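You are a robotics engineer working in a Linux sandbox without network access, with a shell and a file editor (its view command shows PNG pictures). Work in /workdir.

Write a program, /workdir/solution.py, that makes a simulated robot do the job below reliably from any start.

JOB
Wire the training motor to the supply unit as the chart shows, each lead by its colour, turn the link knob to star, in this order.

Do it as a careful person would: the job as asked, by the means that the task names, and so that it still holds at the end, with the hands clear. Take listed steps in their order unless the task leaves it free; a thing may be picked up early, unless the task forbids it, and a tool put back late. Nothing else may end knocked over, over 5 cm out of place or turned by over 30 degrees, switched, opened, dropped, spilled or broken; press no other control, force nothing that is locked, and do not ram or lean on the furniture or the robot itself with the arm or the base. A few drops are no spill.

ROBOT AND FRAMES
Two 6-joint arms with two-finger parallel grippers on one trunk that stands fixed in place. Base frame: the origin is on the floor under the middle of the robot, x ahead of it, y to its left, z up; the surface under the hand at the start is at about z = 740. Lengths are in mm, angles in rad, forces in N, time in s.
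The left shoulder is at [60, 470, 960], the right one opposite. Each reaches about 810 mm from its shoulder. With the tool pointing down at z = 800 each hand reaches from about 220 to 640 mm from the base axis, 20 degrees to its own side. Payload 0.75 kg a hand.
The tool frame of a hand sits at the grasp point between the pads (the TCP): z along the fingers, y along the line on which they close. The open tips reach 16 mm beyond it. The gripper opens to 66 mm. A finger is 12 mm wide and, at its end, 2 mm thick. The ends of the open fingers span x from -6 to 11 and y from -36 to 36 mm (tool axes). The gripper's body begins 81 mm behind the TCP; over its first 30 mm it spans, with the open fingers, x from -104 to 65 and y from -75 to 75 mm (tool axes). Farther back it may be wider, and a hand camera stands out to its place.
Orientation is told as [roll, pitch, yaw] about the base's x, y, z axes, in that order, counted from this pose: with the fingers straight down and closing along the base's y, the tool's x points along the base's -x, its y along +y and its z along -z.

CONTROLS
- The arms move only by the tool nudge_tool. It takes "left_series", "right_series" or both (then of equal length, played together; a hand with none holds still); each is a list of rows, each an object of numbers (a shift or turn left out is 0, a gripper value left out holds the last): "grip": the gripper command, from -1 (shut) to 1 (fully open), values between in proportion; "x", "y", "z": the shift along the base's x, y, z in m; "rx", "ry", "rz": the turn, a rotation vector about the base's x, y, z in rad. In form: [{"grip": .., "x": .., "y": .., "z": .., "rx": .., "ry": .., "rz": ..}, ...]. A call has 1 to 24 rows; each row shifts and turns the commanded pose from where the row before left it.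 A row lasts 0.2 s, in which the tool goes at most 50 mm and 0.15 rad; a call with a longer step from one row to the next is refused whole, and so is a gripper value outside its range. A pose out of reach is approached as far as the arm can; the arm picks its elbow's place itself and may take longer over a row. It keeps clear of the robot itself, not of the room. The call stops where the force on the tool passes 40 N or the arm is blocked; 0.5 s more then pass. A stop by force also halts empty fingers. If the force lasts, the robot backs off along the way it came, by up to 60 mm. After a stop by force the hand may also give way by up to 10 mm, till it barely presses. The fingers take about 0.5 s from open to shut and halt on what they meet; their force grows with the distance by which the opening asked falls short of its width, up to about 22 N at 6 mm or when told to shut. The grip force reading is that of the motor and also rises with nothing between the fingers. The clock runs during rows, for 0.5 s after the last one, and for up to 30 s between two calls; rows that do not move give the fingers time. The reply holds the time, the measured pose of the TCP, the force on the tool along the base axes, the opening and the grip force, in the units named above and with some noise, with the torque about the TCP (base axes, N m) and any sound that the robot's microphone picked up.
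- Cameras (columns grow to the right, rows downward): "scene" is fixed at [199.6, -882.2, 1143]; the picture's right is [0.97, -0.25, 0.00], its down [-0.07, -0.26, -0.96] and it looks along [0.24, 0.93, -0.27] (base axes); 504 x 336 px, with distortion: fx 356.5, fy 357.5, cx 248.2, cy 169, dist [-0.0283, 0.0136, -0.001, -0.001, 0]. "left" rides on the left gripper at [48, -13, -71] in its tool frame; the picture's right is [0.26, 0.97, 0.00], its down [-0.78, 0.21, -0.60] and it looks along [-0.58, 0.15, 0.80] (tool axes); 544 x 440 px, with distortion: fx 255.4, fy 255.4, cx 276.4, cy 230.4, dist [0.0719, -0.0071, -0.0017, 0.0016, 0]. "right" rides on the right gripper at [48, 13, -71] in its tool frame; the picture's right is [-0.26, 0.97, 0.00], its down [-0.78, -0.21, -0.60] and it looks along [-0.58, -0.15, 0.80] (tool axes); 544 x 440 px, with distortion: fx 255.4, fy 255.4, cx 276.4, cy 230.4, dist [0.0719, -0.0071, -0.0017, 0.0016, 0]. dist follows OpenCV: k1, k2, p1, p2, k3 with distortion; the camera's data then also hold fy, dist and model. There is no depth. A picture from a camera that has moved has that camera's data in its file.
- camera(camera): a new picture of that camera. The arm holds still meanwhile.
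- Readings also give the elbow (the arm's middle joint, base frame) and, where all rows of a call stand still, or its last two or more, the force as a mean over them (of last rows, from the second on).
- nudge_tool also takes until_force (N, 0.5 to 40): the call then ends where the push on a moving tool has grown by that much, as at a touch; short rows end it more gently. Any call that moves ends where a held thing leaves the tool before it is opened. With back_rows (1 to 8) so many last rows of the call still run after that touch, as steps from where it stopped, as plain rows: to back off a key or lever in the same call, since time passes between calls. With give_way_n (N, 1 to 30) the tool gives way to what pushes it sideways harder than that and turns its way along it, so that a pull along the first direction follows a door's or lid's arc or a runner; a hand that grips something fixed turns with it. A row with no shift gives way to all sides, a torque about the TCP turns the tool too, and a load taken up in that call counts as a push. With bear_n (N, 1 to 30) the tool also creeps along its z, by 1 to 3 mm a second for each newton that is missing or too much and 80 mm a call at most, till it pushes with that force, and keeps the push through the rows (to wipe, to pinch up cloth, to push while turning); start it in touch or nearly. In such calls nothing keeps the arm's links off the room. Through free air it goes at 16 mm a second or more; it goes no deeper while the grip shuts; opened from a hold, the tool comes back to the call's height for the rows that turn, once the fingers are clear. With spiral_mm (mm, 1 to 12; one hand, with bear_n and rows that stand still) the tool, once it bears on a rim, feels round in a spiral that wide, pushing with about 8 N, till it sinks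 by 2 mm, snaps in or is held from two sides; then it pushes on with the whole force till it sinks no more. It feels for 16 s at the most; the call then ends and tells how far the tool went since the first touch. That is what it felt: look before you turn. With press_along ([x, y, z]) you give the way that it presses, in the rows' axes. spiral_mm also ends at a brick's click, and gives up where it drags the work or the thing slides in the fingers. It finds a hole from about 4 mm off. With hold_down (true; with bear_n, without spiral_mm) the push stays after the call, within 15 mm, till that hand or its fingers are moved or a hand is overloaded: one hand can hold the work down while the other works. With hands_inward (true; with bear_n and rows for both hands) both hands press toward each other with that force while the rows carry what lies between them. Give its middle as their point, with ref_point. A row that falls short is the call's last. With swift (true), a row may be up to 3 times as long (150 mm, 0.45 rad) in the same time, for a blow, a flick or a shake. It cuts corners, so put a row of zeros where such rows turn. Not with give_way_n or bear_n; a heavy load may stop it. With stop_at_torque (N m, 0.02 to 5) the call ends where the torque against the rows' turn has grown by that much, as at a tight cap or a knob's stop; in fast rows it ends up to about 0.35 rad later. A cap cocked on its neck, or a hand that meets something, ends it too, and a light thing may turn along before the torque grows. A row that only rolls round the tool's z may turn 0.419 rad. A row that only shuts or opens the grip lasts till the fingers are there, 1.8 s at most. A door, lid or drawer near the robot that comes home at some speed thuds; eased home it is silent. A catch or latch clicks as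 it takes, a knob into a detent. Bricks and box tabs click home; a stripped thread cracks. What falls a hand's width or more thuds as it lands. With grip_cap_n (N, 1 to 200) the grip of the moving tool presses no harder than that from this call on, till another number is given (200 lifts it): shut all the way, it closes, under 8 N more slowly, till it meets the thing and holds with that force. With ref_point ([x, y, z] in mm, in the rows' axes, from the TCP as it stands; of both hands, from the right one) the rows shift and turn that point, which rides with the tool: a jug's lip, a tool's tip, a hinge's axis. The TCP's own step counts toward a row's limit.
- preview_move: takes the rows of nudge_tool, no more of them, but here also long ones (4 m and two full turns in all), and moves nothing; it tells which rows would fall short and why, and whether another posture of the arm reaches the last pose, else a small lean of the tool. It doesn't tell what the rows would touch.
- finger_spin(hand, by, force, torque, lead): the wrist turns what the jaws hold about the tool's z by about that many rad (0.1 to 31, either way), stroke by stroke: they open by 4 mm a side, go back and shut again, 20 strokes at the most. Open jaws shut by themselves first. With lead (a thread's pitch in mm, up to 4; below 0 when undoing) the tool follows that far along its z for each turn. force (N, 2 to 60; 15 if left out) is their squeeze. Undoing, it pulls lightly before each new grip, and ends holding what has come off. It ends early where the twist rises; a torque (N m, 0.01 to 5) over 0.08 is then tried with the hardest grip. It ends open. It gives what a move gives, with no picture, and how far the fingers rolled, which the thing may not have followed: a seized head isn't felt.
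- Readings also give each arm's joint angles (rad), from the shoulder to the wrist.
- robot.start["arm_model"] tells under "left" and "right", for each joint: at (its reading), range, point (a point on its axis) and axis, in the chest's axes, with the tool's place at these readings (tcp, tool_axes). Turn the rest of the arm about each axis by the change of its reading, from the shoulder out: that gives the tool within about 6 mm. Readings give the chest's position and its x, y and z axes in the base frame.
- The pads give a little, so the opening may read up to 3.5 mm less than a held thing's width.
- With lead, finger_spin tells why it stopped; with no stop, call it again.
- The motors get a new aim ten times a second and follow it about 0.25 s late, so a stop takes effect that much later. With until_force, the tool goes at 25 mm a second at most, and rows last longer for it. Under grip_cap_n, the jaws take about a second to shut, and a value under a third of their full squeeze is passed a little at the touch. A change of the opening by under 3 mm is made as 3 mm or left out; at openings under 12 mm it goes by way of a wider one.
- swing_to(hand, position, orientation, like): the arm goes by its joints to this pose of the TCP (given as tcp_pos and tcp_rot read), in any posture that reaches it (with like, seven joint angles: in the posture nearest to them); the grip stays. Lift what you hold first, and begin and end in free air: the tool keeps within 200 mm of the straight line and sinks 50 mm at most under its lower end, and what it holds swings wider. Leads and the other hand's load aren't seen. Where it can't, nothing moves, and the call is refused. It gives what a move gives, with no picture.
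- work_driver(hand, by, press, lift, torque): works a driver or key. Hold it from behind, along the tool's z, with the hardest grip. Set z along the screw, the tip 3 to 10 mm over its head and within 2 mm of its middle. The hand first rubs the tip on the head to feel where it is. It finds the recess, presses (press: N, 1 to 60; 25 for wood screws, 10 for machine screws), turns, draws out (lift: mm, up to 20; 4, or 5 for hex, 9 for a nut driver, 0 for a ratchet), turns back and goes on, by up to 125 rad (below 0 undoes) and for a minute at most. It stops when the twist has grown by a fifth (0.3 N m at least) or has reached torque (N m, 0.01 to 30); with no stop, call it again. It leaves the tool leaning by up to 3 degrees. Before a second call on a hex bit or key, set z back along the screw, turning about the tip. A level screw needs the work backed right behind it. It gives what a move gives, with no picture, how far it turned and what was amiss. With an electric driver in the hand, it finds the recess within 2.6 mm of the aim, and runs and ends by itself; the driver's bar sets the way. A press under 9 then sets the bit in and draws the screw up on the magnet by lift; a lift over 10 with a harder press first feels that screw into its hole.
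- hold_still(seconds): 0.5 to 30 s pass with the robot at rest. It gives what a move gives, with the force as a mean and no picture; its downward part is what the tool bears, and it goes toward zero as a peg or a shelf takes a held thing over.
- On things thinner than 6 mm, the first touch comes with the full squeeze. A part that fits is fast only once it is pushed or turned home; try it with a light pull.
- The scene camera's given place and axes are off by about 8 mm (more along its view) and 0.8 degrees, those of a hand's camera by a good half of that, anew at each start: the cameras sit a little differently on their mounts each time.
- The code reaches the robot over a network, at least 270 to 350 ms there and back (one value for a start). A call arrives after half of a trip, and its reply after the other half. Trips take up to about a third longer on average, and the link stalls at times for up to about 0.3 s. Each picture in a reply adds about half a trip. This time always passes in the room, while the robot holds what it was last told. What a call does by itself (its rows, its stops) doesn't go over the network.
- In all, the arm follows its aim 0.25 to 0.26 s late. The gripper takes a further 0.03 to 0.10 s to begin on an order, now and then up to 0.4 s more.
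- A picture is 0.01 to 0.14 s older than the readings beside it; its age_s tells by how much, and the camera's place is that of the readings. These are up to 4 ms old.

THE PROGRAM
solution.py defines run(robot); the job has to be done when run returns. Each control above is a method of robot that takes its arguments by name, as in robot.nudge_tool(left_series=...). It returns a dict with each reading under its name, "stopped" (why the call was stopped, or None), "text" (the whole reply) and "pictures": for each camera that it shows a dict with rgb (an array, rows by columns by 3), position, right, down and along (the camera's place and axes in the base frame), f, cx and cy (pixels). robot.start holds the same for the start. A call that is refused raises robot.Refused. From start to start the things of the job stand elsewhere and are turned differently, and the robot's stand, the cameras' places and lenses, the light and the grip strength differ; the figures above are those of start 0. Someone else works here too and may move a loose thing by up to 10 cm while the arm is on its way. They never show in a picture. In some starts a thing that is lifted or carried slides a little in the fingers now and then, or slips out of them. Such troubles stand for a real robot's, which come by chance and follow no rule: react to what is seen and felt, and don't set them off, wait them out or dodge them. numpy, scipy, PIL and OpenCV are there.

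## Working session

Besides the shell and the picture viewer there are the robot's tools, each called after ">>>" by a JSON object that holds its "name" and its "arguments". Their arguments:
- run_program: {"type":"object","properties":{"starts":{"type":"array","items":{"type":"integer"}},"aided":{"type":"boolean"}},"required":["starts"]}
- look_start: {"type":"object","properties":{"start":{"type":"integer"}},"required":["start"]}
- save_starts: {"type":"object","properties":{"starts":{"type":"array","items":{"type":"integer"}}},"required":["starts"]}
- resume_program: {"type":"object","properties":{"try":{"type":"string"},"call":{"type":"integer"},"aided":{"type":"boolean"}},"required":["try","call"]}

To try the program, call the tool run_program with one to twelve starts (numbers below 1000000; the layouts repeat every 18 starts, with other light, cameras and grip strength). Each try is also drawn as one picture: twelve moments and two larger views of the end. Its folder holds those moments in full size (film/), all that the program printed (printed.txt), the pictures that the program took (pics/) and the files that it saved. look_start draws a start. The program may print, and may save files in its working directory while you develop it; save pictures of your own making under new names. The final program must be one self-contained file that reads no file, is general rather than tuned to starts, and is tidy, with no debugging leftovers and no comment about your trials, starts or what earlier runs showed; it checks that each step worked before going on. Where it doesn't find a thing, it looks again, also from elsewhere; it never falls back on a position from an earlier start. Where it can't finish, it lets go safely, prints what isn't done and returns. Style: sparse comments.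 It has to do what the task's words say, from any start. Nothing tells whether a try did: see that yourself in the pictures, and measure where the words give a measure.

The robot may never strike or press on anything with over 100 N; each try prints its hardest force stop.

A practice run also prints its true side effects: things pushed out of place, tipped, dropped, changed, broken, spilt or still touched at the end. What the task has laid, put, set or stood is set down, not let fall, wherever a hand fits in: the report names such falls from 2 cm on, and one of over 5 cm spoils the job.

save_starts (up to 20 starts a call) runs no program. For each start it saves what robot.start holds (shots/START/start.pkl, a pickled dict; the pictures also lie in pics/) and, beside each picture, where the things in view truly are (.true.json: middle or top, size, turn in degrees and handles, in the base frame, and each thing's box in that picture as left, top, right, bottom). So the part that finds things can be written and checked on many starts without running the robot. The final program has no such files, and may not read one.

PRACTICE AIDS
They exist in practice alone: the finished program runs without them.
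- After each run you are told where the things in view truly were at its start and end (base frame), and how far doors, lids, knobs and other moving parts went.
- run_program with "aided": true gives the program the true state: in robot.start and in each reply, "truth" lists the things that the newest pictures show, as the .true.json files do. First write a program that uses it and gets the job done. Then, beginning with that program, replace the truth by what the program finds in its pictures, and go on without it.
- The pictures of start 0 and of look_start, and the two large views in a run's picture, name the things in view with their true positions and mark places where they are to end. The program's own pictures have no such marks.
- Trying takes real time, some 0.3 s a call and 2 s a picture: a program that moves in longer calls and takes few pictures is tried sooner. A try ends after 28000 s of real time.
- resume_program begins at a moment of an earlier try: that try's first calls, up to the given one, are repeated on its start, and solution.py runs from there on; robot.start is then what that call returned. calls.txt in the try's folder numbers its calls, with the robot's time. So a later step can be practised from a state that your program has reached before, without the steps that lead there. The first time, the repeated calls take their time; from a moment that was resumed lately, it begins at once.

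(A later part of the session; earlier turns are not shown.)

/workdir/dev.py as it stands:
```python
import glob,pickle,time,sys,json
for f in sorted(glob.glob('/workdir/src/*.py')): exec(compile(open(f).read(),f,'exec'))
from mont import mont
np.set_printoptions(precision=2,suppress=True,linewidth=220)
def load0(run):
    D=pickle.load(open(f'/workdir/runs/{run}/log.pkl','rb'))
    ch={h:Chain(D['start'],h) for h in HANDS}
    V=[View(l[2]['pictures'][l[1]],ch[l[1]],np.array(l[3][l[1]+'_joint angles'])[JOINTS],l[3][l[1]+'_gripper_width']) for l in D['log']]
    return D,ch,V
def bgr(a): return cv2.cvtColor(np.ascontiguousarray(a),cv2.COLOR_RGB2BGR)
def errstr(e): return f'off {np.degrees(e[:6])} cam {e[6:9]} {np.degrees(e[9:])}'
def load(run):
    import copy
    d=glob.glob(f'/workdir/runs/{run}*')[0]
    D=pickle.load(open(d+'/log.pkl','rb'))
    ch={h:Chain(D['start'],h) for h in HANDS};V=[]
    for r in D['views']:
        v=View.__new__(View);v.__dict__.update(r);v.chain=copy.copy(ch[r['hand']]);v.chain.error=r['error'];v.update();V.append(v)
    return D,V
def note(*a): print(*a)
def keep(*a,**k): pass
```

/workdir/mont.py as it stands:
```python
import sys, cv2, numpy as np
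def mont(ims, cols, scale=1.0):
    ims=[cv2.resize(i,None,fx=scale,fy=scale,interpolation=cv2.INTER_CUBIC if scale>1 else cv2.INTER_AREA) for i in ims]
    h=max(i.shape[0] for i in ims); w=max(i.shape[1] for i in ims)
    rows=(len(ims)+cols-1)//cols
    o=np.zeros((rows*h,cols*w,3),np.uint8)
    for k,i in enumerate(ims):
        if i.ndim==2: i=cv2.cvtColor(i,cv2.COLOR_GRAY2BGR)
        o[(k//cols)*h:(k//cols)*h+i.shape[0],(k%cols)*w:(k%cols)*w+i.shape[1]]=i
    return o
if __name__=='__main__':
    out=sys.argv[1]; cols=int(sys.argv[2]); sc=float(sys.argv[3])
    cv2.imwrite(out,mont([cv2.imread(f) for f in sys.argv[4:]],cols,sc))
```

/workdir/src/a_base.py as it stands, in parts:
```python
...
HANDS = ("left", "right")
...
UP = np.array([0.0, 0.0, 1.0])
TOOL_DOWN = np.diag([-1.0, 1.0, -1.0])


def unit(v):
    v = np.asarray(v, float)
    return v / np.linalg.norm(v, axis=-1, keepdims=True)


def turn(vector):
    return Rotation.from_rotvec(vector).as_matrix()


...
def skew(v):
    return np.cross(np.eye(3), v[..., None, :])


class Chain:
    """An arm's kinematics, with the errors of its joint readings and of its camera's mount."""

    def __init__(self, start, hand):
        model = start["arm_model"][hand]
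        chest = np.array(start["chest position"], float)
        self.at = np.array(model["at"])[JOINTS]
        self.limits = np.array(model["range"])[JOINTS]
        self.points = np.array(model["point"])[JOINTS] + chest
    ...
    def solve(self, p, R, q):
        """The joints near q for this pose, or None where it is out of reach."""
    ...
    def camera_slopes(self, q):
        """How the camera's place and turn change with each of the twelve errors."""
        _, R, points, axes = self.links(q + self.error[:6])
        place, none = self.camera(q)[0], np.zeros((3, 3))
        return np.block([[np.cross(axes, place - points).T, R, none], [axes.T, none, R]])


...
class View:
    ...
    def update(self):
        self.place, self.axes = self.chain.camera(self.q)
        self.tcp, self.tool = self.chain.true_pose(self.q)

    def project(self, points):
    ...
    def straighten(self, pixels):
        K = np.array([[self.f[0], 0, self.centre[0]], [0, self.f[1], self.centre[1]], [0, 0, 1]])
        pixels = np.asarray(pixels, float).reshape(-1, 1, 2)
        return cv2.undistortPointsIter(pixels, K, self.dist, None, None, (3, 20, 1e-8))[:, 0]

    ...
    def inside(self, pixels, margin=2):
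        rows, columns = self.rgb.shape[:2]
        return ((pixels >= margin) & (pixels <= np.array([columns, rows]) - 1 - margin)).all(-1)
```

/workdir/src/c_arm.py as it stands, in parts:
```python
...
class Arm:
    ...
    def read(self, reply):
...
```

View /workdir/v/a.png

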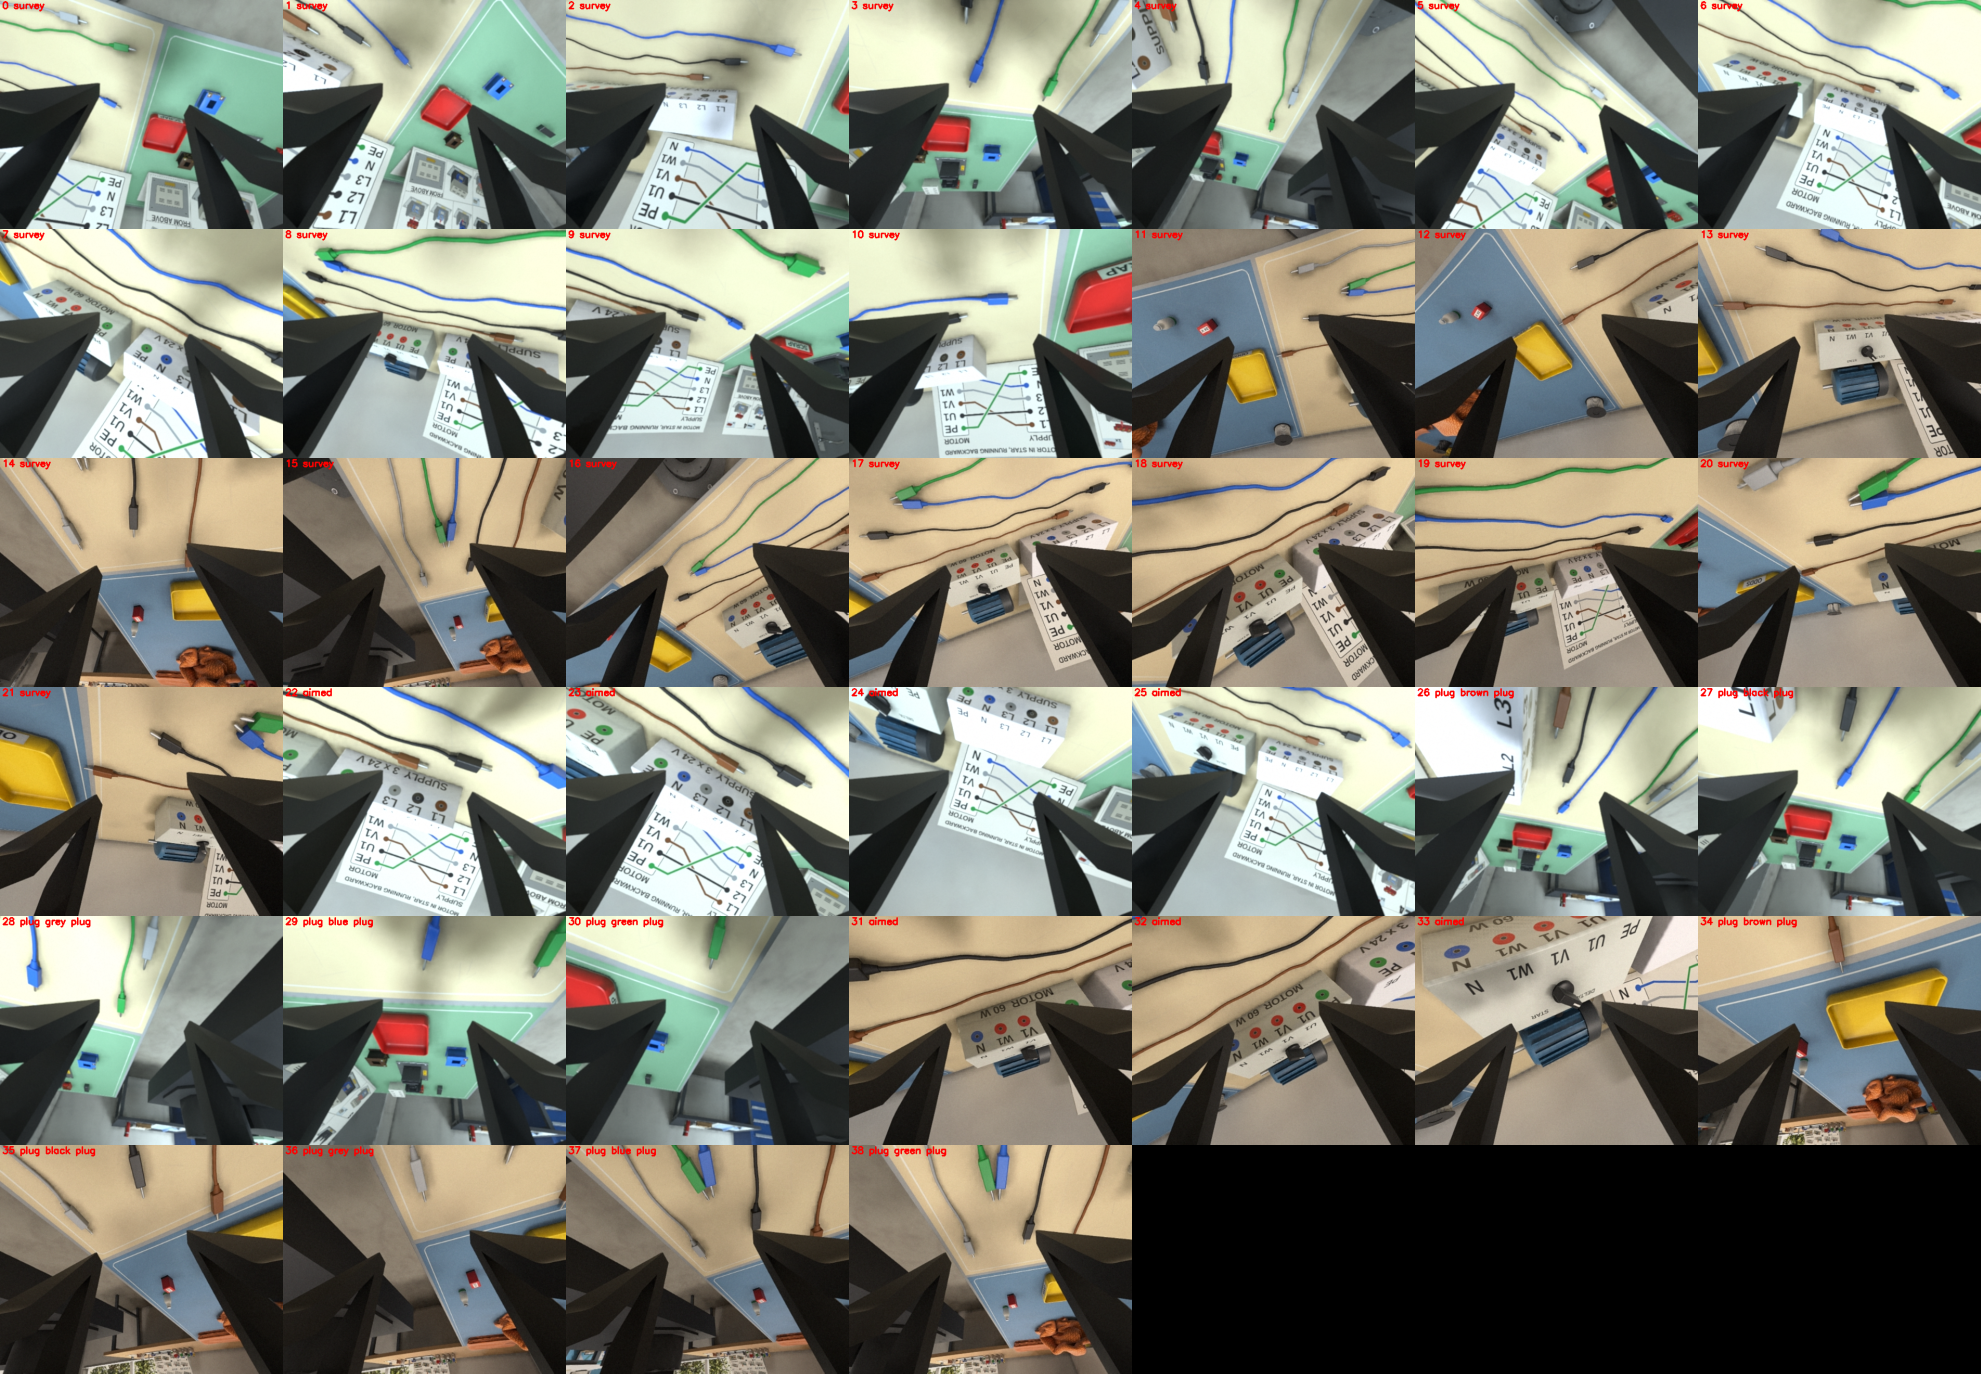

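```bash
cd /workdir; cat > t13.py <<'E'
exec(open('dev.py').read())
ims=[]
for s in range(9):
    D,V=load(f'010_start{s}')
    for h in HANDS:
        vs=[v for v in V if v.hand==h]; v=vs[-1]
        g=np.percentile([x.rgb.max(2) for x in vs],80,axis=0).astype(np.float32)
        out=[]
        for sg in(1,-1):
            P=v.tcp+v.tool@np.array([7,sg*(v.opening/2+.5),16]); px=v.project(P)
            x0,y0=np.round(px).astype(int)-30
            w=cv2.resize(g[y0:y0+60,x0:x0+60],None,fx=4,fy=4,interpolation=cv2.INTER_CUBIC)
            lo,hi=np.percentile(w,[5,90]); m=w<(lo+hi)/2
            n,l,st,_=cv2.connectedComponentsWithStats(m.astype(np.uint8)); m=l==1+np.argmax(st[1:,4])
            d=unit(v.project(P+v.tool@np.array([1,-sg*.6,.6]))-px)
            yy,xx=np.nonzero(m); sc=xx*d[0]+yy*d[1]; k=sc>sc.max()-2
            t=(np.array([xx[k].mean(),yy[k].mean()])+.5)/4-.5+[x0,y0]
            out+=list(t-px)
            im=cv2.cvtColor(np.clip(w,0,255).astype(np.uint8),cv2.COLOR_GRAY2BGR)
            cv2.circle(im,tuple(((px-[x0,y0]+.5)*4).astype(int)),3,(0,0,255),-1);cv2.circle(im,tuple(((t-[x0,y0]+.5)*4).astype(int)),2,(0,255,0),-1); ims.append(im)
        print(s,h[0],np.array(out),v.opening,errstr(v.chain.error))
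cv2.imwrite('v/a.png',mont(ims[:16],8,1))
E
python t13.py
```

```text
0 l [-0.68 -1.17  0.35 -2.36] 66.1 off [-0.31 -0.09 -0.26  1.04  1.16  0.39] cam [ 2.63  0.09 -1.96] [ 0.5  -0.29 -0.03]
0 r [0.19 3.54 0.04 2.5 ] 66.1 off [-0.47 -0.32  0.27  1.17  1.18 -2.28] cam [-0.07 -1.19  3.12] [-0.54 -0.38 -0.08]
1 l [ 2.72 -0.95  6.69 -1.48] 66.0 off [ 0.24  0.34 -0.03  0.14 -1.77 -1.88] cam [ 3.59 -0.14 -0.28] [-0.42 -1.14  0.07]
1 r [ 5.1  -4.15  4.44 -1.84] 66.0 off [ 0.49  0.37 -0.06 -2.38 -0.78  1.31] cam [ 2.36 -1.75  3.22] [ 0.18 -0.18  0.08]
2 l [ 5.27 -0.65  7.48 -1.26] 66.0 off [ 0.13 -0.19 -0.06  0.52 -1.09 -0.13] cam [-1.01 -0.93  3.79] [0.12 0.05 0.02]
2 r [ 1.48 -1.52  0.57 -0.47] 66.0 off [-2.01 -0.55  0.15  4.87  0.3  -1.93] cam [ 5.76  1.59 -2.94] [ 0.27  0.24 -0.08]
3 l [0.78 1.95 3.54 1.72] 66.0 off [-0.17 -0.02  0.02  1.12 -1.81  4.16] cam [-5.47  2.59  3.02] [ 0.01  0.27 -0.18]
3 r [ 2.79 -3.28  3.37 -2.46] 66.0 off [ 1.04  0.2  -0.27 -3.81 -0.95 -1.11] cam [-3.87  0.67  5.53] [ 0.47 -0.17 -0.07]
4 l [3.77 1.62 6.55 2.04] 66.1 off [-0.65 -0.25  0.04  3.79 -0.37  2.12] cam [1.03 1.   2.69] [ 0.31  0.3  -0.1 ]
4 r [ 0.23 -2.4   1.05 -1.52] 66.1 off [-0.96 -0.13  0.46  1.02  1.76 -2.06] cam [ 4.48  2.09 -1.49] [-0.09 -0.07 -0.09]
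5 l [0.65 1.29 3.47 0.2 ] 66.0 off [-0.17  0.29 -0.62  1.16 -1.13  0.35] cam [-0.11 -0.36 -5.11] [ 0.14 -0.03 -0.01]
5 r [ 3.34 -4.21  2.51 -3.75] 66.0 off [-1.37 -0.15  0.24  2.78 -0.73  1.4 ] cam [-10.36  -6.23   7.75] [-0.09 -0.03  0.1 ]
6 l [4.37 1.5  4.92 1.49] 65.9 off [-0.96  0.14  0.1   2.21  0.29 -0.46] cam [ 2.26  2.97 -1.85] [-0.    0.21 -0.03]
6 r [ 2.68 -6.07  1.5  -4.43] 65.9 off [-0.43 -0.1   0.49  1.92 -1.76 -2.32] cam [ 7.52  3.01 -2.65] [-0.15 -0.11 -0.1 ]
7 l [1.47 0.09 3.16 2.23] 66.0 off [-0.54 -0.59 -0.05  1.78 -1.28 -1.09] cam [ 1.41  1.45 -1.76] [ 0.55 -0.32  0.02]
7 r [ 0.44  0.84 -0.04  0.37] 66.0 off [-1.37 -0.84  0.42  3.74 -1.74 -2.41] cam [ 1.07 -0.48  0.01] [-0.7   0.13 -0.09]
8 l [0.3  0.74 1.65 1.96] 66.0 off [ 1.42  0.14 -0.66 -4.39  0.56  2.05] cam [-5.05 -2.71  0.46] [-0.22  0.27 -0.03]
8 r [ 5.34 -5.55  3.9  -4.31] 66.0 off [ 0.87 -0.14  0.17 -2.13 -1.48  3.13] cam [ 4.78 -1.27  5.36] [ 0.14 -0.39  0.16]
```

View /workdir/v/a.png

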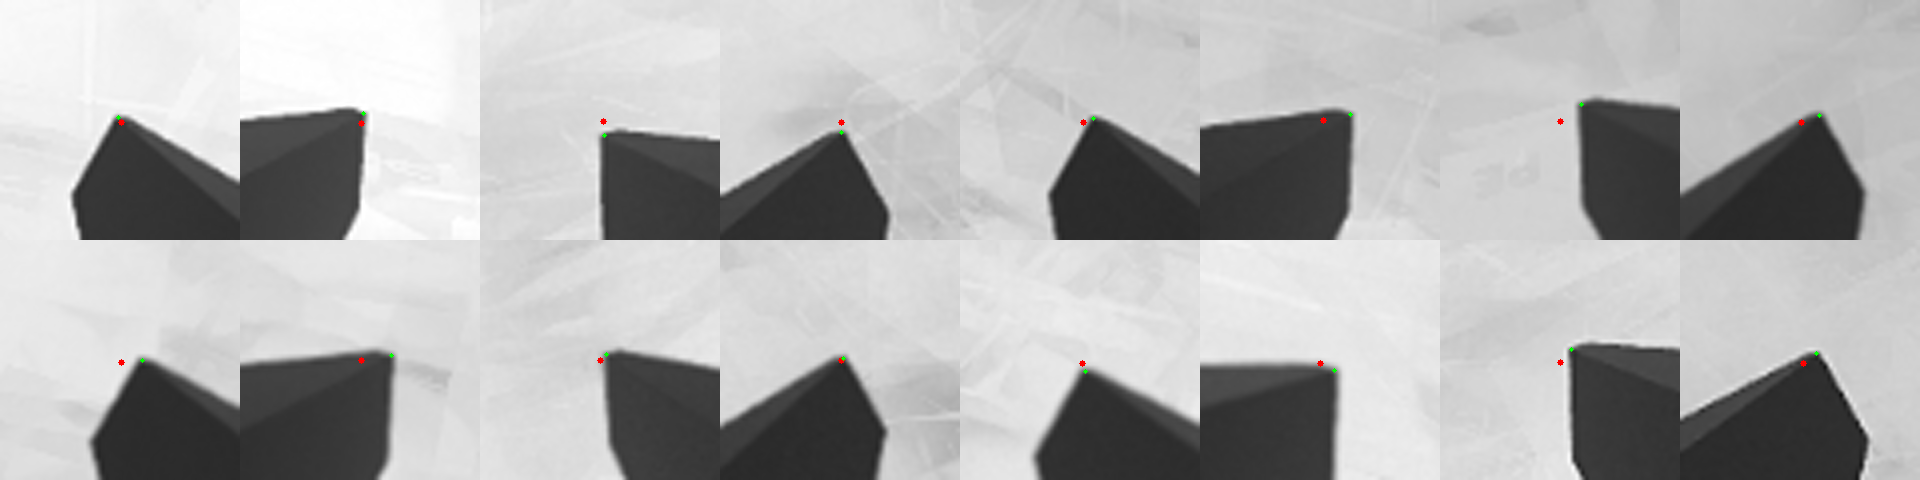

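```bash
cd /workdir; cat >> dev.py <<'E'
def load10(s,run='010'):
    D,V=load(f'{run}_start{s}')
    ch={h:Chain(D['start'],h) for h in HANDS}
    for h in HANDS: ch[h].error=D['err'][h]
    for v in V: v.chain=ch[v.hand]; v.update()
    T=D['truth']; P=[]
    for t in T:
        if t['name'].endswith('plug'):
            c=np.array(t['centre']); L=[u for u in T if u['name']==t['name'].replace('plug','lead')]
            e=min(L[0]['corners'],key=lambda q:np.linalg.norm(q-c)); P.append((t['name'].split()[0],c,unit(c-e)))
    kn=np.array([t for t in T if t['name']=='link knob'][0]['pivot'])
    return D,V,ch,P,kn
E
cat > t14.py <<'E'
exec(open('dev.py').read())
im=np.full((900,1800,3),255,np.uint8)
col=dict(brown=(20,70,150),black=(0,0,0),grey=(150,150,150),blue=(255,0,0),green=(0,180,0),mat=(0,220,255),red=(0,0,255),white=(255,0,255))
for s in range(9):
    D,V,ch,P,kn=load10(s)
    for h in HANDS:
        vs=[v for v in V if v.hand==h]
        hid=cv2.dilate((np.percentile([v.rgb.max(2) for v in vs],75,axis=0)<85).astype(np.uint8),np.ones((9,9)))>0
        G=np.array([[x,y,740] for x in range(280,470,10) for y in range(-330,330,10)],float)
        def samp(v,X):
            px=v.project(X); ok=v.inside(px); px=np.round(px[ok]).astype(int); ok=~hid[px[:,1],px[:,0]]
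            return v.rgb[px[ok,1],px[ok,0]].astype(float)+2
        S=np.concatenate([samp(v,G) for v in vs]); ok=S.max(1)<240
        mat=np.median(np.log(S[ok]/S[ok][:,1:2]),0); print(s,h,mat,np.median(S,0),ok.mean().round(2))
        for v in vs:
            m=samp(v,G)
            if len(m)<20: continue
            lv=np.log(np.median(m[:,1]))
            items=[(n,c-8*d+[0,0,3]) for n,c,d in P]+[('mat',G[np.random.randint(len(G))]) for _ in range(8)]
            for n,X in items:
                if np.linalg.norm(X-v.place)>330: continue
                c=samp(v,X[None])
                if not len(c): continue
                l=np.log(c[0]); u=l[0]-l[1]-mat[0]; w=l[2]-l[1]-mat[2]; L=l[1]-lv
                cv2.circle(im,(int(550+u*400),int(550-w*400)),2,col[n],-1)
                cv2.circle(im,(int(1700+L*380),int(550-(w-u)*300)),2,col[n],-1)
for k in range(-10,11):
    cv2.putText(im,f'{k/5}',(int(550+k*80),890),0,.4,(0,0,0));cv2.putText(im,f'{k/5}',(5,int(550-k*80)),0,.4,(0,0,0))
    cv2.putText(im,f'{k/5}',(int(1700+k*76),870),0,.4,(0,0,0));cv2.putText(im,f'{k/5}',(1760,int(550-k*60)),0,.4,(0,0,0))
cv2.imwrite('v/a.png',im)
E
python t14.py
```

```text
0 left [ 0.13  0.   -0.21] [226. 201. 166.] 0.67
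0 right [ 0.13  0.   -0.24] [219. 193. 155.] 0.8
1 left [ 0.13  0.   -0.25] [188. 165. 130.] 1.0
1 right [ 0.17  0.   -0.25] [195. 165. 129.] 1.0
2 left [ 0.17  0.   -0.29] [211. 179. 136.] 0.86
2 right [ 0.15  0.   -0.3 ] [213. 183. 138.] 0.89
3 left [ 0.09  0.   -0.24] [210. 191. 152.] 0.87
3 right [ 0.1   0.   -0.25] [208. 188. 148.] 1.0
4 left [ 0.16  0.   -0.24] [247. 219. 178.] 0.4
4 right [ 0.09  0.   -0.19] [232. 216. 181.] 0.62
5 left [ 0.13  0.   -0.25] [215. 190. 151.] 0.86
5 right [ 0.11  0.   -0.23] [196. 176. 141.] 1.0
6 left [ 0.14  0.   -0.3 ] [219. 190. 142.] 0.83
6 right [ 0.14  0.   -0.29] [193. 168. 127.] 1.0
7 left [-0.02  0.   -0.15] [235. 239. 209.] 0.5
7 right [ 0.12  0.   -0.24] [213. 189. 150.] 1.0
8 left [ 0.08  0.   -0.22] [193. 178. 145.] 0.99
8 right [ 0.14  0.   -0.25] [175. 152. 120.] 1.0
```

View /workdir/v/a.png

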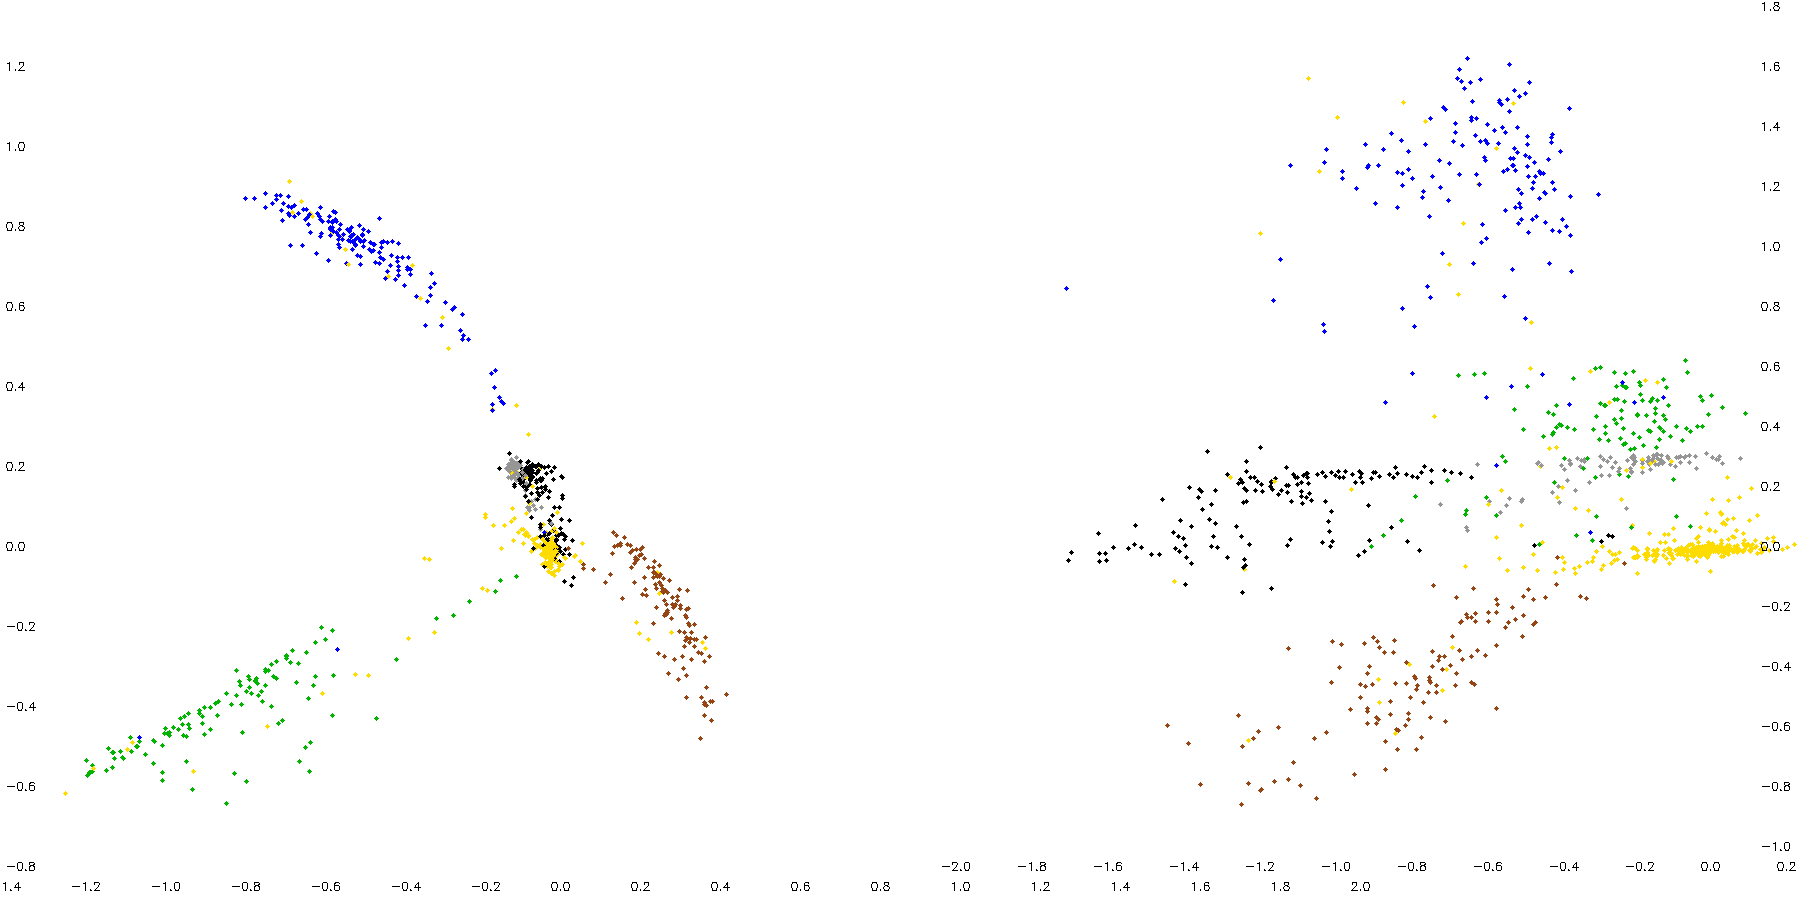

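```bash
cd /workdir; cat > src/b_calib.py <<'E'


# Calibration: the joint readings and camera mounts are fitted to features seen from many poses.

ERROR_SPREAD = np.r_[np.radians([1, 1, 1, 2.5, 2.5, 2.5]), [4.0] * 3, np.radians([0.5] * 3)]
VIEW_SPREAD = np.r_[[0.15] * 3, np.radians([0.04] * 3)]


def tip_corner(opening, side):
    return np.array([7.0, side * (opening / 2 + 0.5), 16.0])


def find_fingertips(views):
    """The corners of the open fingertips, as pairs of a point on the tool and its sighting."""
    view = views[0]
    bright = np.percentile([v.rgb.max(2) for v in views], 80, axis=0).astype(np.float32)
    found = []
    for side in (1, -1):
        corner = tip_corner(view.opening, side)
        pixel, beyond = view.project(view.tcp + np.array([corner, corner + [1, -0.6 * side, 0.6]]) @ view.tool.T)
        origin = np.round(pixel).astype(int) - 45
        patch = cv2.resize(bright[origin[1]:origin[1] + 90, origin[0]:origin[0] + 90], None, fx=4, fy=4,
                           interpolation=cv2.INTER_CUBIC)
        dark = patch < np.percentile(patch, [2, 90]).mean()
        _, labels, stats, _ = cv2.connectedComponentsWithStats(dark.astype(np.uint8))
        finger = np.argwhere(labels == 1 + np.argmax(stats[1:, cv2.CC_STAT_AREA]))[:, ::-1]
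        ahead = finger @ unit(beyond - pixel)
        tip = (finger[ahead > ahead.max() - 2].mean(0) + 0.5) / 4 - 0.5 + origin
        found.append((corner, view.straighten(tip)[0]))
    return found


def find_features(view):
    grey = cv2.cvtColor(view.rgb, cv2.COLOR_RGB2GRAY)
    free = ~view.fingers(10)
    grey = cv2.convertScaleAbs(grey, alpha=max(1.0, 245 / np.percentile(grey[free], 98)))
    points, looks = cv2.SIFT_create(900, contrastThreshold=0.02).detectAndCompute(grey, free.astype(np.uint8))
    if len(points) < 10:
        return None
    spots = view.straighten(np.array([p.pt for p in points]) - 0.25)
    return spots, np.sqrt(looks / looks.sum(1, keepdims=True)), np.array([p.size for p in points])


def link_features(views, features, matches, gate):
    """Tracks, as lists of a view's number and a sighting, of the matches that the geometry allows."""
    parent = {}

    def root(a):
        while parent.setdefault(a, a) != a:
            a = parent[a]
        return a

    for (i, j), pairs in matches.items():
        first, second = features[i][0][pairs[:, 0]], features[j][0][pairs[:, 1]]
        a, b, base = views[i].rays(first), views[j].rays(second), views[j].place - views[i].place
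        normal = np.cross(a, b)
        area = np.linalg.norm(normal, axis=1) + 1e-9
        s, t = (np.sum(np.cross(base, d) * normal, 1) / area ** 2 for d in (b, a))
        size = features[i][2][pairs[:, 0]] * s / (features[j][2][pairs[:, 1]] * t + 1e-9)
        good = (np.minimum(s, t) > 40) & (s < 900) & (np.abs(normal @ base) / area < gate * s)
        good &= (size > 0.55) & (size < 1.8)
        if good.sum() < 8:
            continue
        if gate > 0.01:
            _, agree = cv2.findEssentialMat(first[good], second[good], np.eye(3), cv2.RANSAC, 0.999, 0.004)
            if agree is None or agree.sum() < 14:
                continue
            good[good] = agree[:, 0] > 0
        for p, q in pairs[good]:
            parent[root((i, p))] = root((j, q))
    tracks = {}
    for i, k in list(parent):
        tracks.setdefault(root((i, k)), []).append((i, features[i][0][k]))
    return [t for t in tracks.values() if len({i for i, _ in t}) >= max(3, 0.8 * len(t))]


def fingertip_rows(chains, tips, width):
    """Least-squares rows that tie each camera's mount to the fingertips that it sees."""
    rows, misses = [], []
    for k, chain in enumerate(chains):
        def miss(error):
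            place, axes = chain.mount[0] + error[:3], turn(error[3:]) @ chain.mount[1]
            local = np.array([(corner - place) @ axes for corner, _ in tips[k]])
            return (local[:, :2] / local[:, 2:] - [spot for _, spot in tips[k]]).ravel() / 0.002

        now = miss(chain.error[6:])
        rows.append(np.zeros((len(now), width)))
        rows[-1][:, 12 * k + 6:12 * k + 12] = np.array([miss(chain.error[6:] + d) - now for d in 1e-5 * np.eye(6)]).T / 1e-5
        misses.append(now)
    return sparse.csr_matrix(np.vstack(rows)), np.concatenate(misses)


def adjust(chains, tips, views, tracks, coarse):
    """Bundle adjustment; returns how many sightings agree, per view, and the places of the features."""
    seen_in = np.array([i for t in tracks for i, _ in t])
    spots = np.array([spot for t in tracks for _, spot in t])
    mark = np.repeat(np.arange(len(tracks)), [len(t) for t in tracks])
    owner = np.array([chains.index(v.chain) for v in views])
    rays = unit(np.einsum("nij,nj->ni", np.array([v.axes for v in views])[seen_in], np.c_[spots, np.ones(len(spots))]))
    across = np.eye(3) - rays[:, :, None] * rays[:, None]
    A, b = np.tile(1e-6 * np.eye(3), (len(tracks), 1, 1)), np.zeros((len(tracks), 3, 1))
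    np.add.at(A, mark, across)
    np.add.at(b, mark, across @ np.array([v.place for v in views])[seen_in, :, None])
    marks = np.linalg.solve(A, b)[..., 0]
    shake = np.zeros((len(views), 6))
    n_arm, n_view = 12 * len(chains), 6 * len(views)
    columns = np.c_[12 * owner[seen_in, None] + np.arange(12), n_arm + 6 * seen_in[:, None] + np.arange(6),
                    n_arm + n_view + 3 * mark[:, None] + np.arange(3)]
    prior = np.r_[np.tile(ERROR_SPREAD, len(chains)), np.tile(VIEW_SPREAD, len(views)), np.full(marks.size, 100)] ** -2
    focal = views[0].f[0]
    for step in range(16 if coarse else 8):
        places = (np.array([v.place for v in views]) + shake[:, :3])[seen_in]
        axes = (turn(shake[:, 3:]) @ np.array([v.axes for v in views]))[seen_in]
        slopes = np.array([v.chain.camera_slopes(v.q) for v in views])[seen_in]
        reach = marks[mark] - places
        local = np.einsum("nji,nj->ni", axes, reach)
        depth = np.maximum(local[:, 2:], 20)
        miss = (local[:, :2] / depth - spots) * focal
        size = np.linalg.norm(miss, axis=1)
        scale = max(0.5, 15 * 0.7 ** step) if coarse else 0.5
        weight = (local[:, 2] > 20) / np.sqrt(1 + (size / scale) ** 2) / max(0.4, scale / 2)
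        J = np.zeros((len(mark), 2, 3))
        J[:, 0, 0] = J[:, 1, 1] = focal / depth[:, 0]
        J[:, :, 2] = -focal * local[:, :2] / depth ** 2
        by_mark = J @ axes.transpose(0, 2, 1) * weight[:, None, None]
        by_view = np.concatenate([-by_mark, by_mark @ skew(reach)], 2)
        J = sparse.csr_matrix((np.concatenate([by_view @ slopes, by_view, by_mark], 2).ravel(),
                               (np.repeat(np.arange(2 * len(mark)), 21), np.repeat(columns, 2, 0).ravel())),
                              shape=(2 * len(mark), len(prior)))
        tip_rows, tip_miss = fingertip_rows(chains, tips, len(prior))
        J, miss = sparse.vstack([J, tip_rows]), np.r_[(miss * weight[:, None]).ravel(), tip_miss]
        now = np.r_[np.concatenate([c.error for c in chains]), shake.ravel(), np.zeros(marks.size)]
        change = spsolve((J.T @ J + sparse.diags(prior)).tocsc(), -J.T @ miss - prior * now)
        for k, chain in enumerate(chains):
            chain.error = chain.error + change[12 * k:12 * k + 12]
        shake += change[n_arm:n_arm + n_view].reshape(-1, 6)
        marks += change[n_arm + n_view:].reshape(-1, 3)
        for view in views:
            view.update()
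    return np.bincount(seen_in[size < 1], minlength=len(views)), marks[np.bincount(mark, size < 1) >= 3]


def calibrate(chains, views, known_tracks=()):
    """Fits the errors of both arms; returns how many sightings bear out each view, and the features' places."""
    tips = [find_fingertips([v for v in views if v.chain is chain]) for chain in chains]
    features = [find_features(v) for v in views]
    matcher, matches = cv2.BFMatcher(), {}
    for i, j in itertools.combinations([k for k, f in enumerate(features) if f], 2):
        pairs = [(a.queryIdx, a.trainIdx) for a, b in matcher.knnMatch(features[i][1], features[j][1], k=2)
                 if a.distance < 0.8 * b.distance]
        if len(pairs) >= 8:
            matches[i, j] = np.array(pairs)
    support, marks = np.zeros(len(views), int), np.zeros((0, 3))
    for gate in (0.15, 0.03, 0.005):
        tracks = link_features(views, features, matches, gate) + list(known_tracks)
        if len(tracks) < 20:
            break
        support, marks = adjust(chains, tips, views, tracks, gate > 0.01)
    return support, marks
E
python - <<'E'
s=open('/workdir/src/a_base.py').read()
s=s.replace('''class Chain:''','''def finger_corners(opening, side):
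    """The corners of a finger's cross-sections, in the tool's axes."""
    return np.array([[x, side * (opening / 2 + y), z] for z, front, back, inner, outer in FINGER
                     for x in (front, back) for y in (inner, outer)])


class Chain:''',1)
s=s.replace('''TOOL_DOWN = np.diag([-1.0, 1.0, -1.0])
''','''TOOL_DOWN = np.diag([-1.0, 1.0, -1.0])
FINGER = [(16, -2.5, 7, 0, 2), (0, -9, 10, 1.2, 8.7), (-20, -18, 14, 2.8, 17.7), (-40, -27, 20, 4.5, 29), (-55, -32, 27, 5.5, 30)]
''',1)
s+='''
    def fingers(self, margin):
        """Where the fingers hide the scene."""
        mask = np.zeros(self.rgb.shape[:2], np.uint8)
        for side in (1, -1):
            pixels = self.project(self.tcp + finger_corners(self.opening, side) @ self.tool.T)
            for k in range(0, len(pixels) - 4, 4):
                cv2.fillConvexPoly(mask, cv2.convexHull(np.round(pixels[k:k + 8]).astype(np.int32)), 1)
        return cv2.distanceTransform(1 - mask, cv2.DIST_L2, 3) <= margin
'''
open('/workdir/src/a_base.py','w').write(s)
E
cat > t15.py <<'E'
exec(open('dev.py').read())
ims=[]
D,V=load('006')
D2,V2,ch,P,kn=load10(7)
for v in [V[0],V[3],V[5],V2[6],V2[17],V2[36]]:
    im=bgr((255*(v.rgb/255.)**.6).astype(np.uint8)); m=v.fingers(0).astype(np.uint8)
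    cv2.drawContours(im,cv2.findContours(m,cv2.RETR_LIST,1)[0],-1,(0,0,255),1); ims.append(im)
cv2.imwrite('v/a.png',mont(ims,3,1.1))
E
python t15.py
```

```text
(no output)
```

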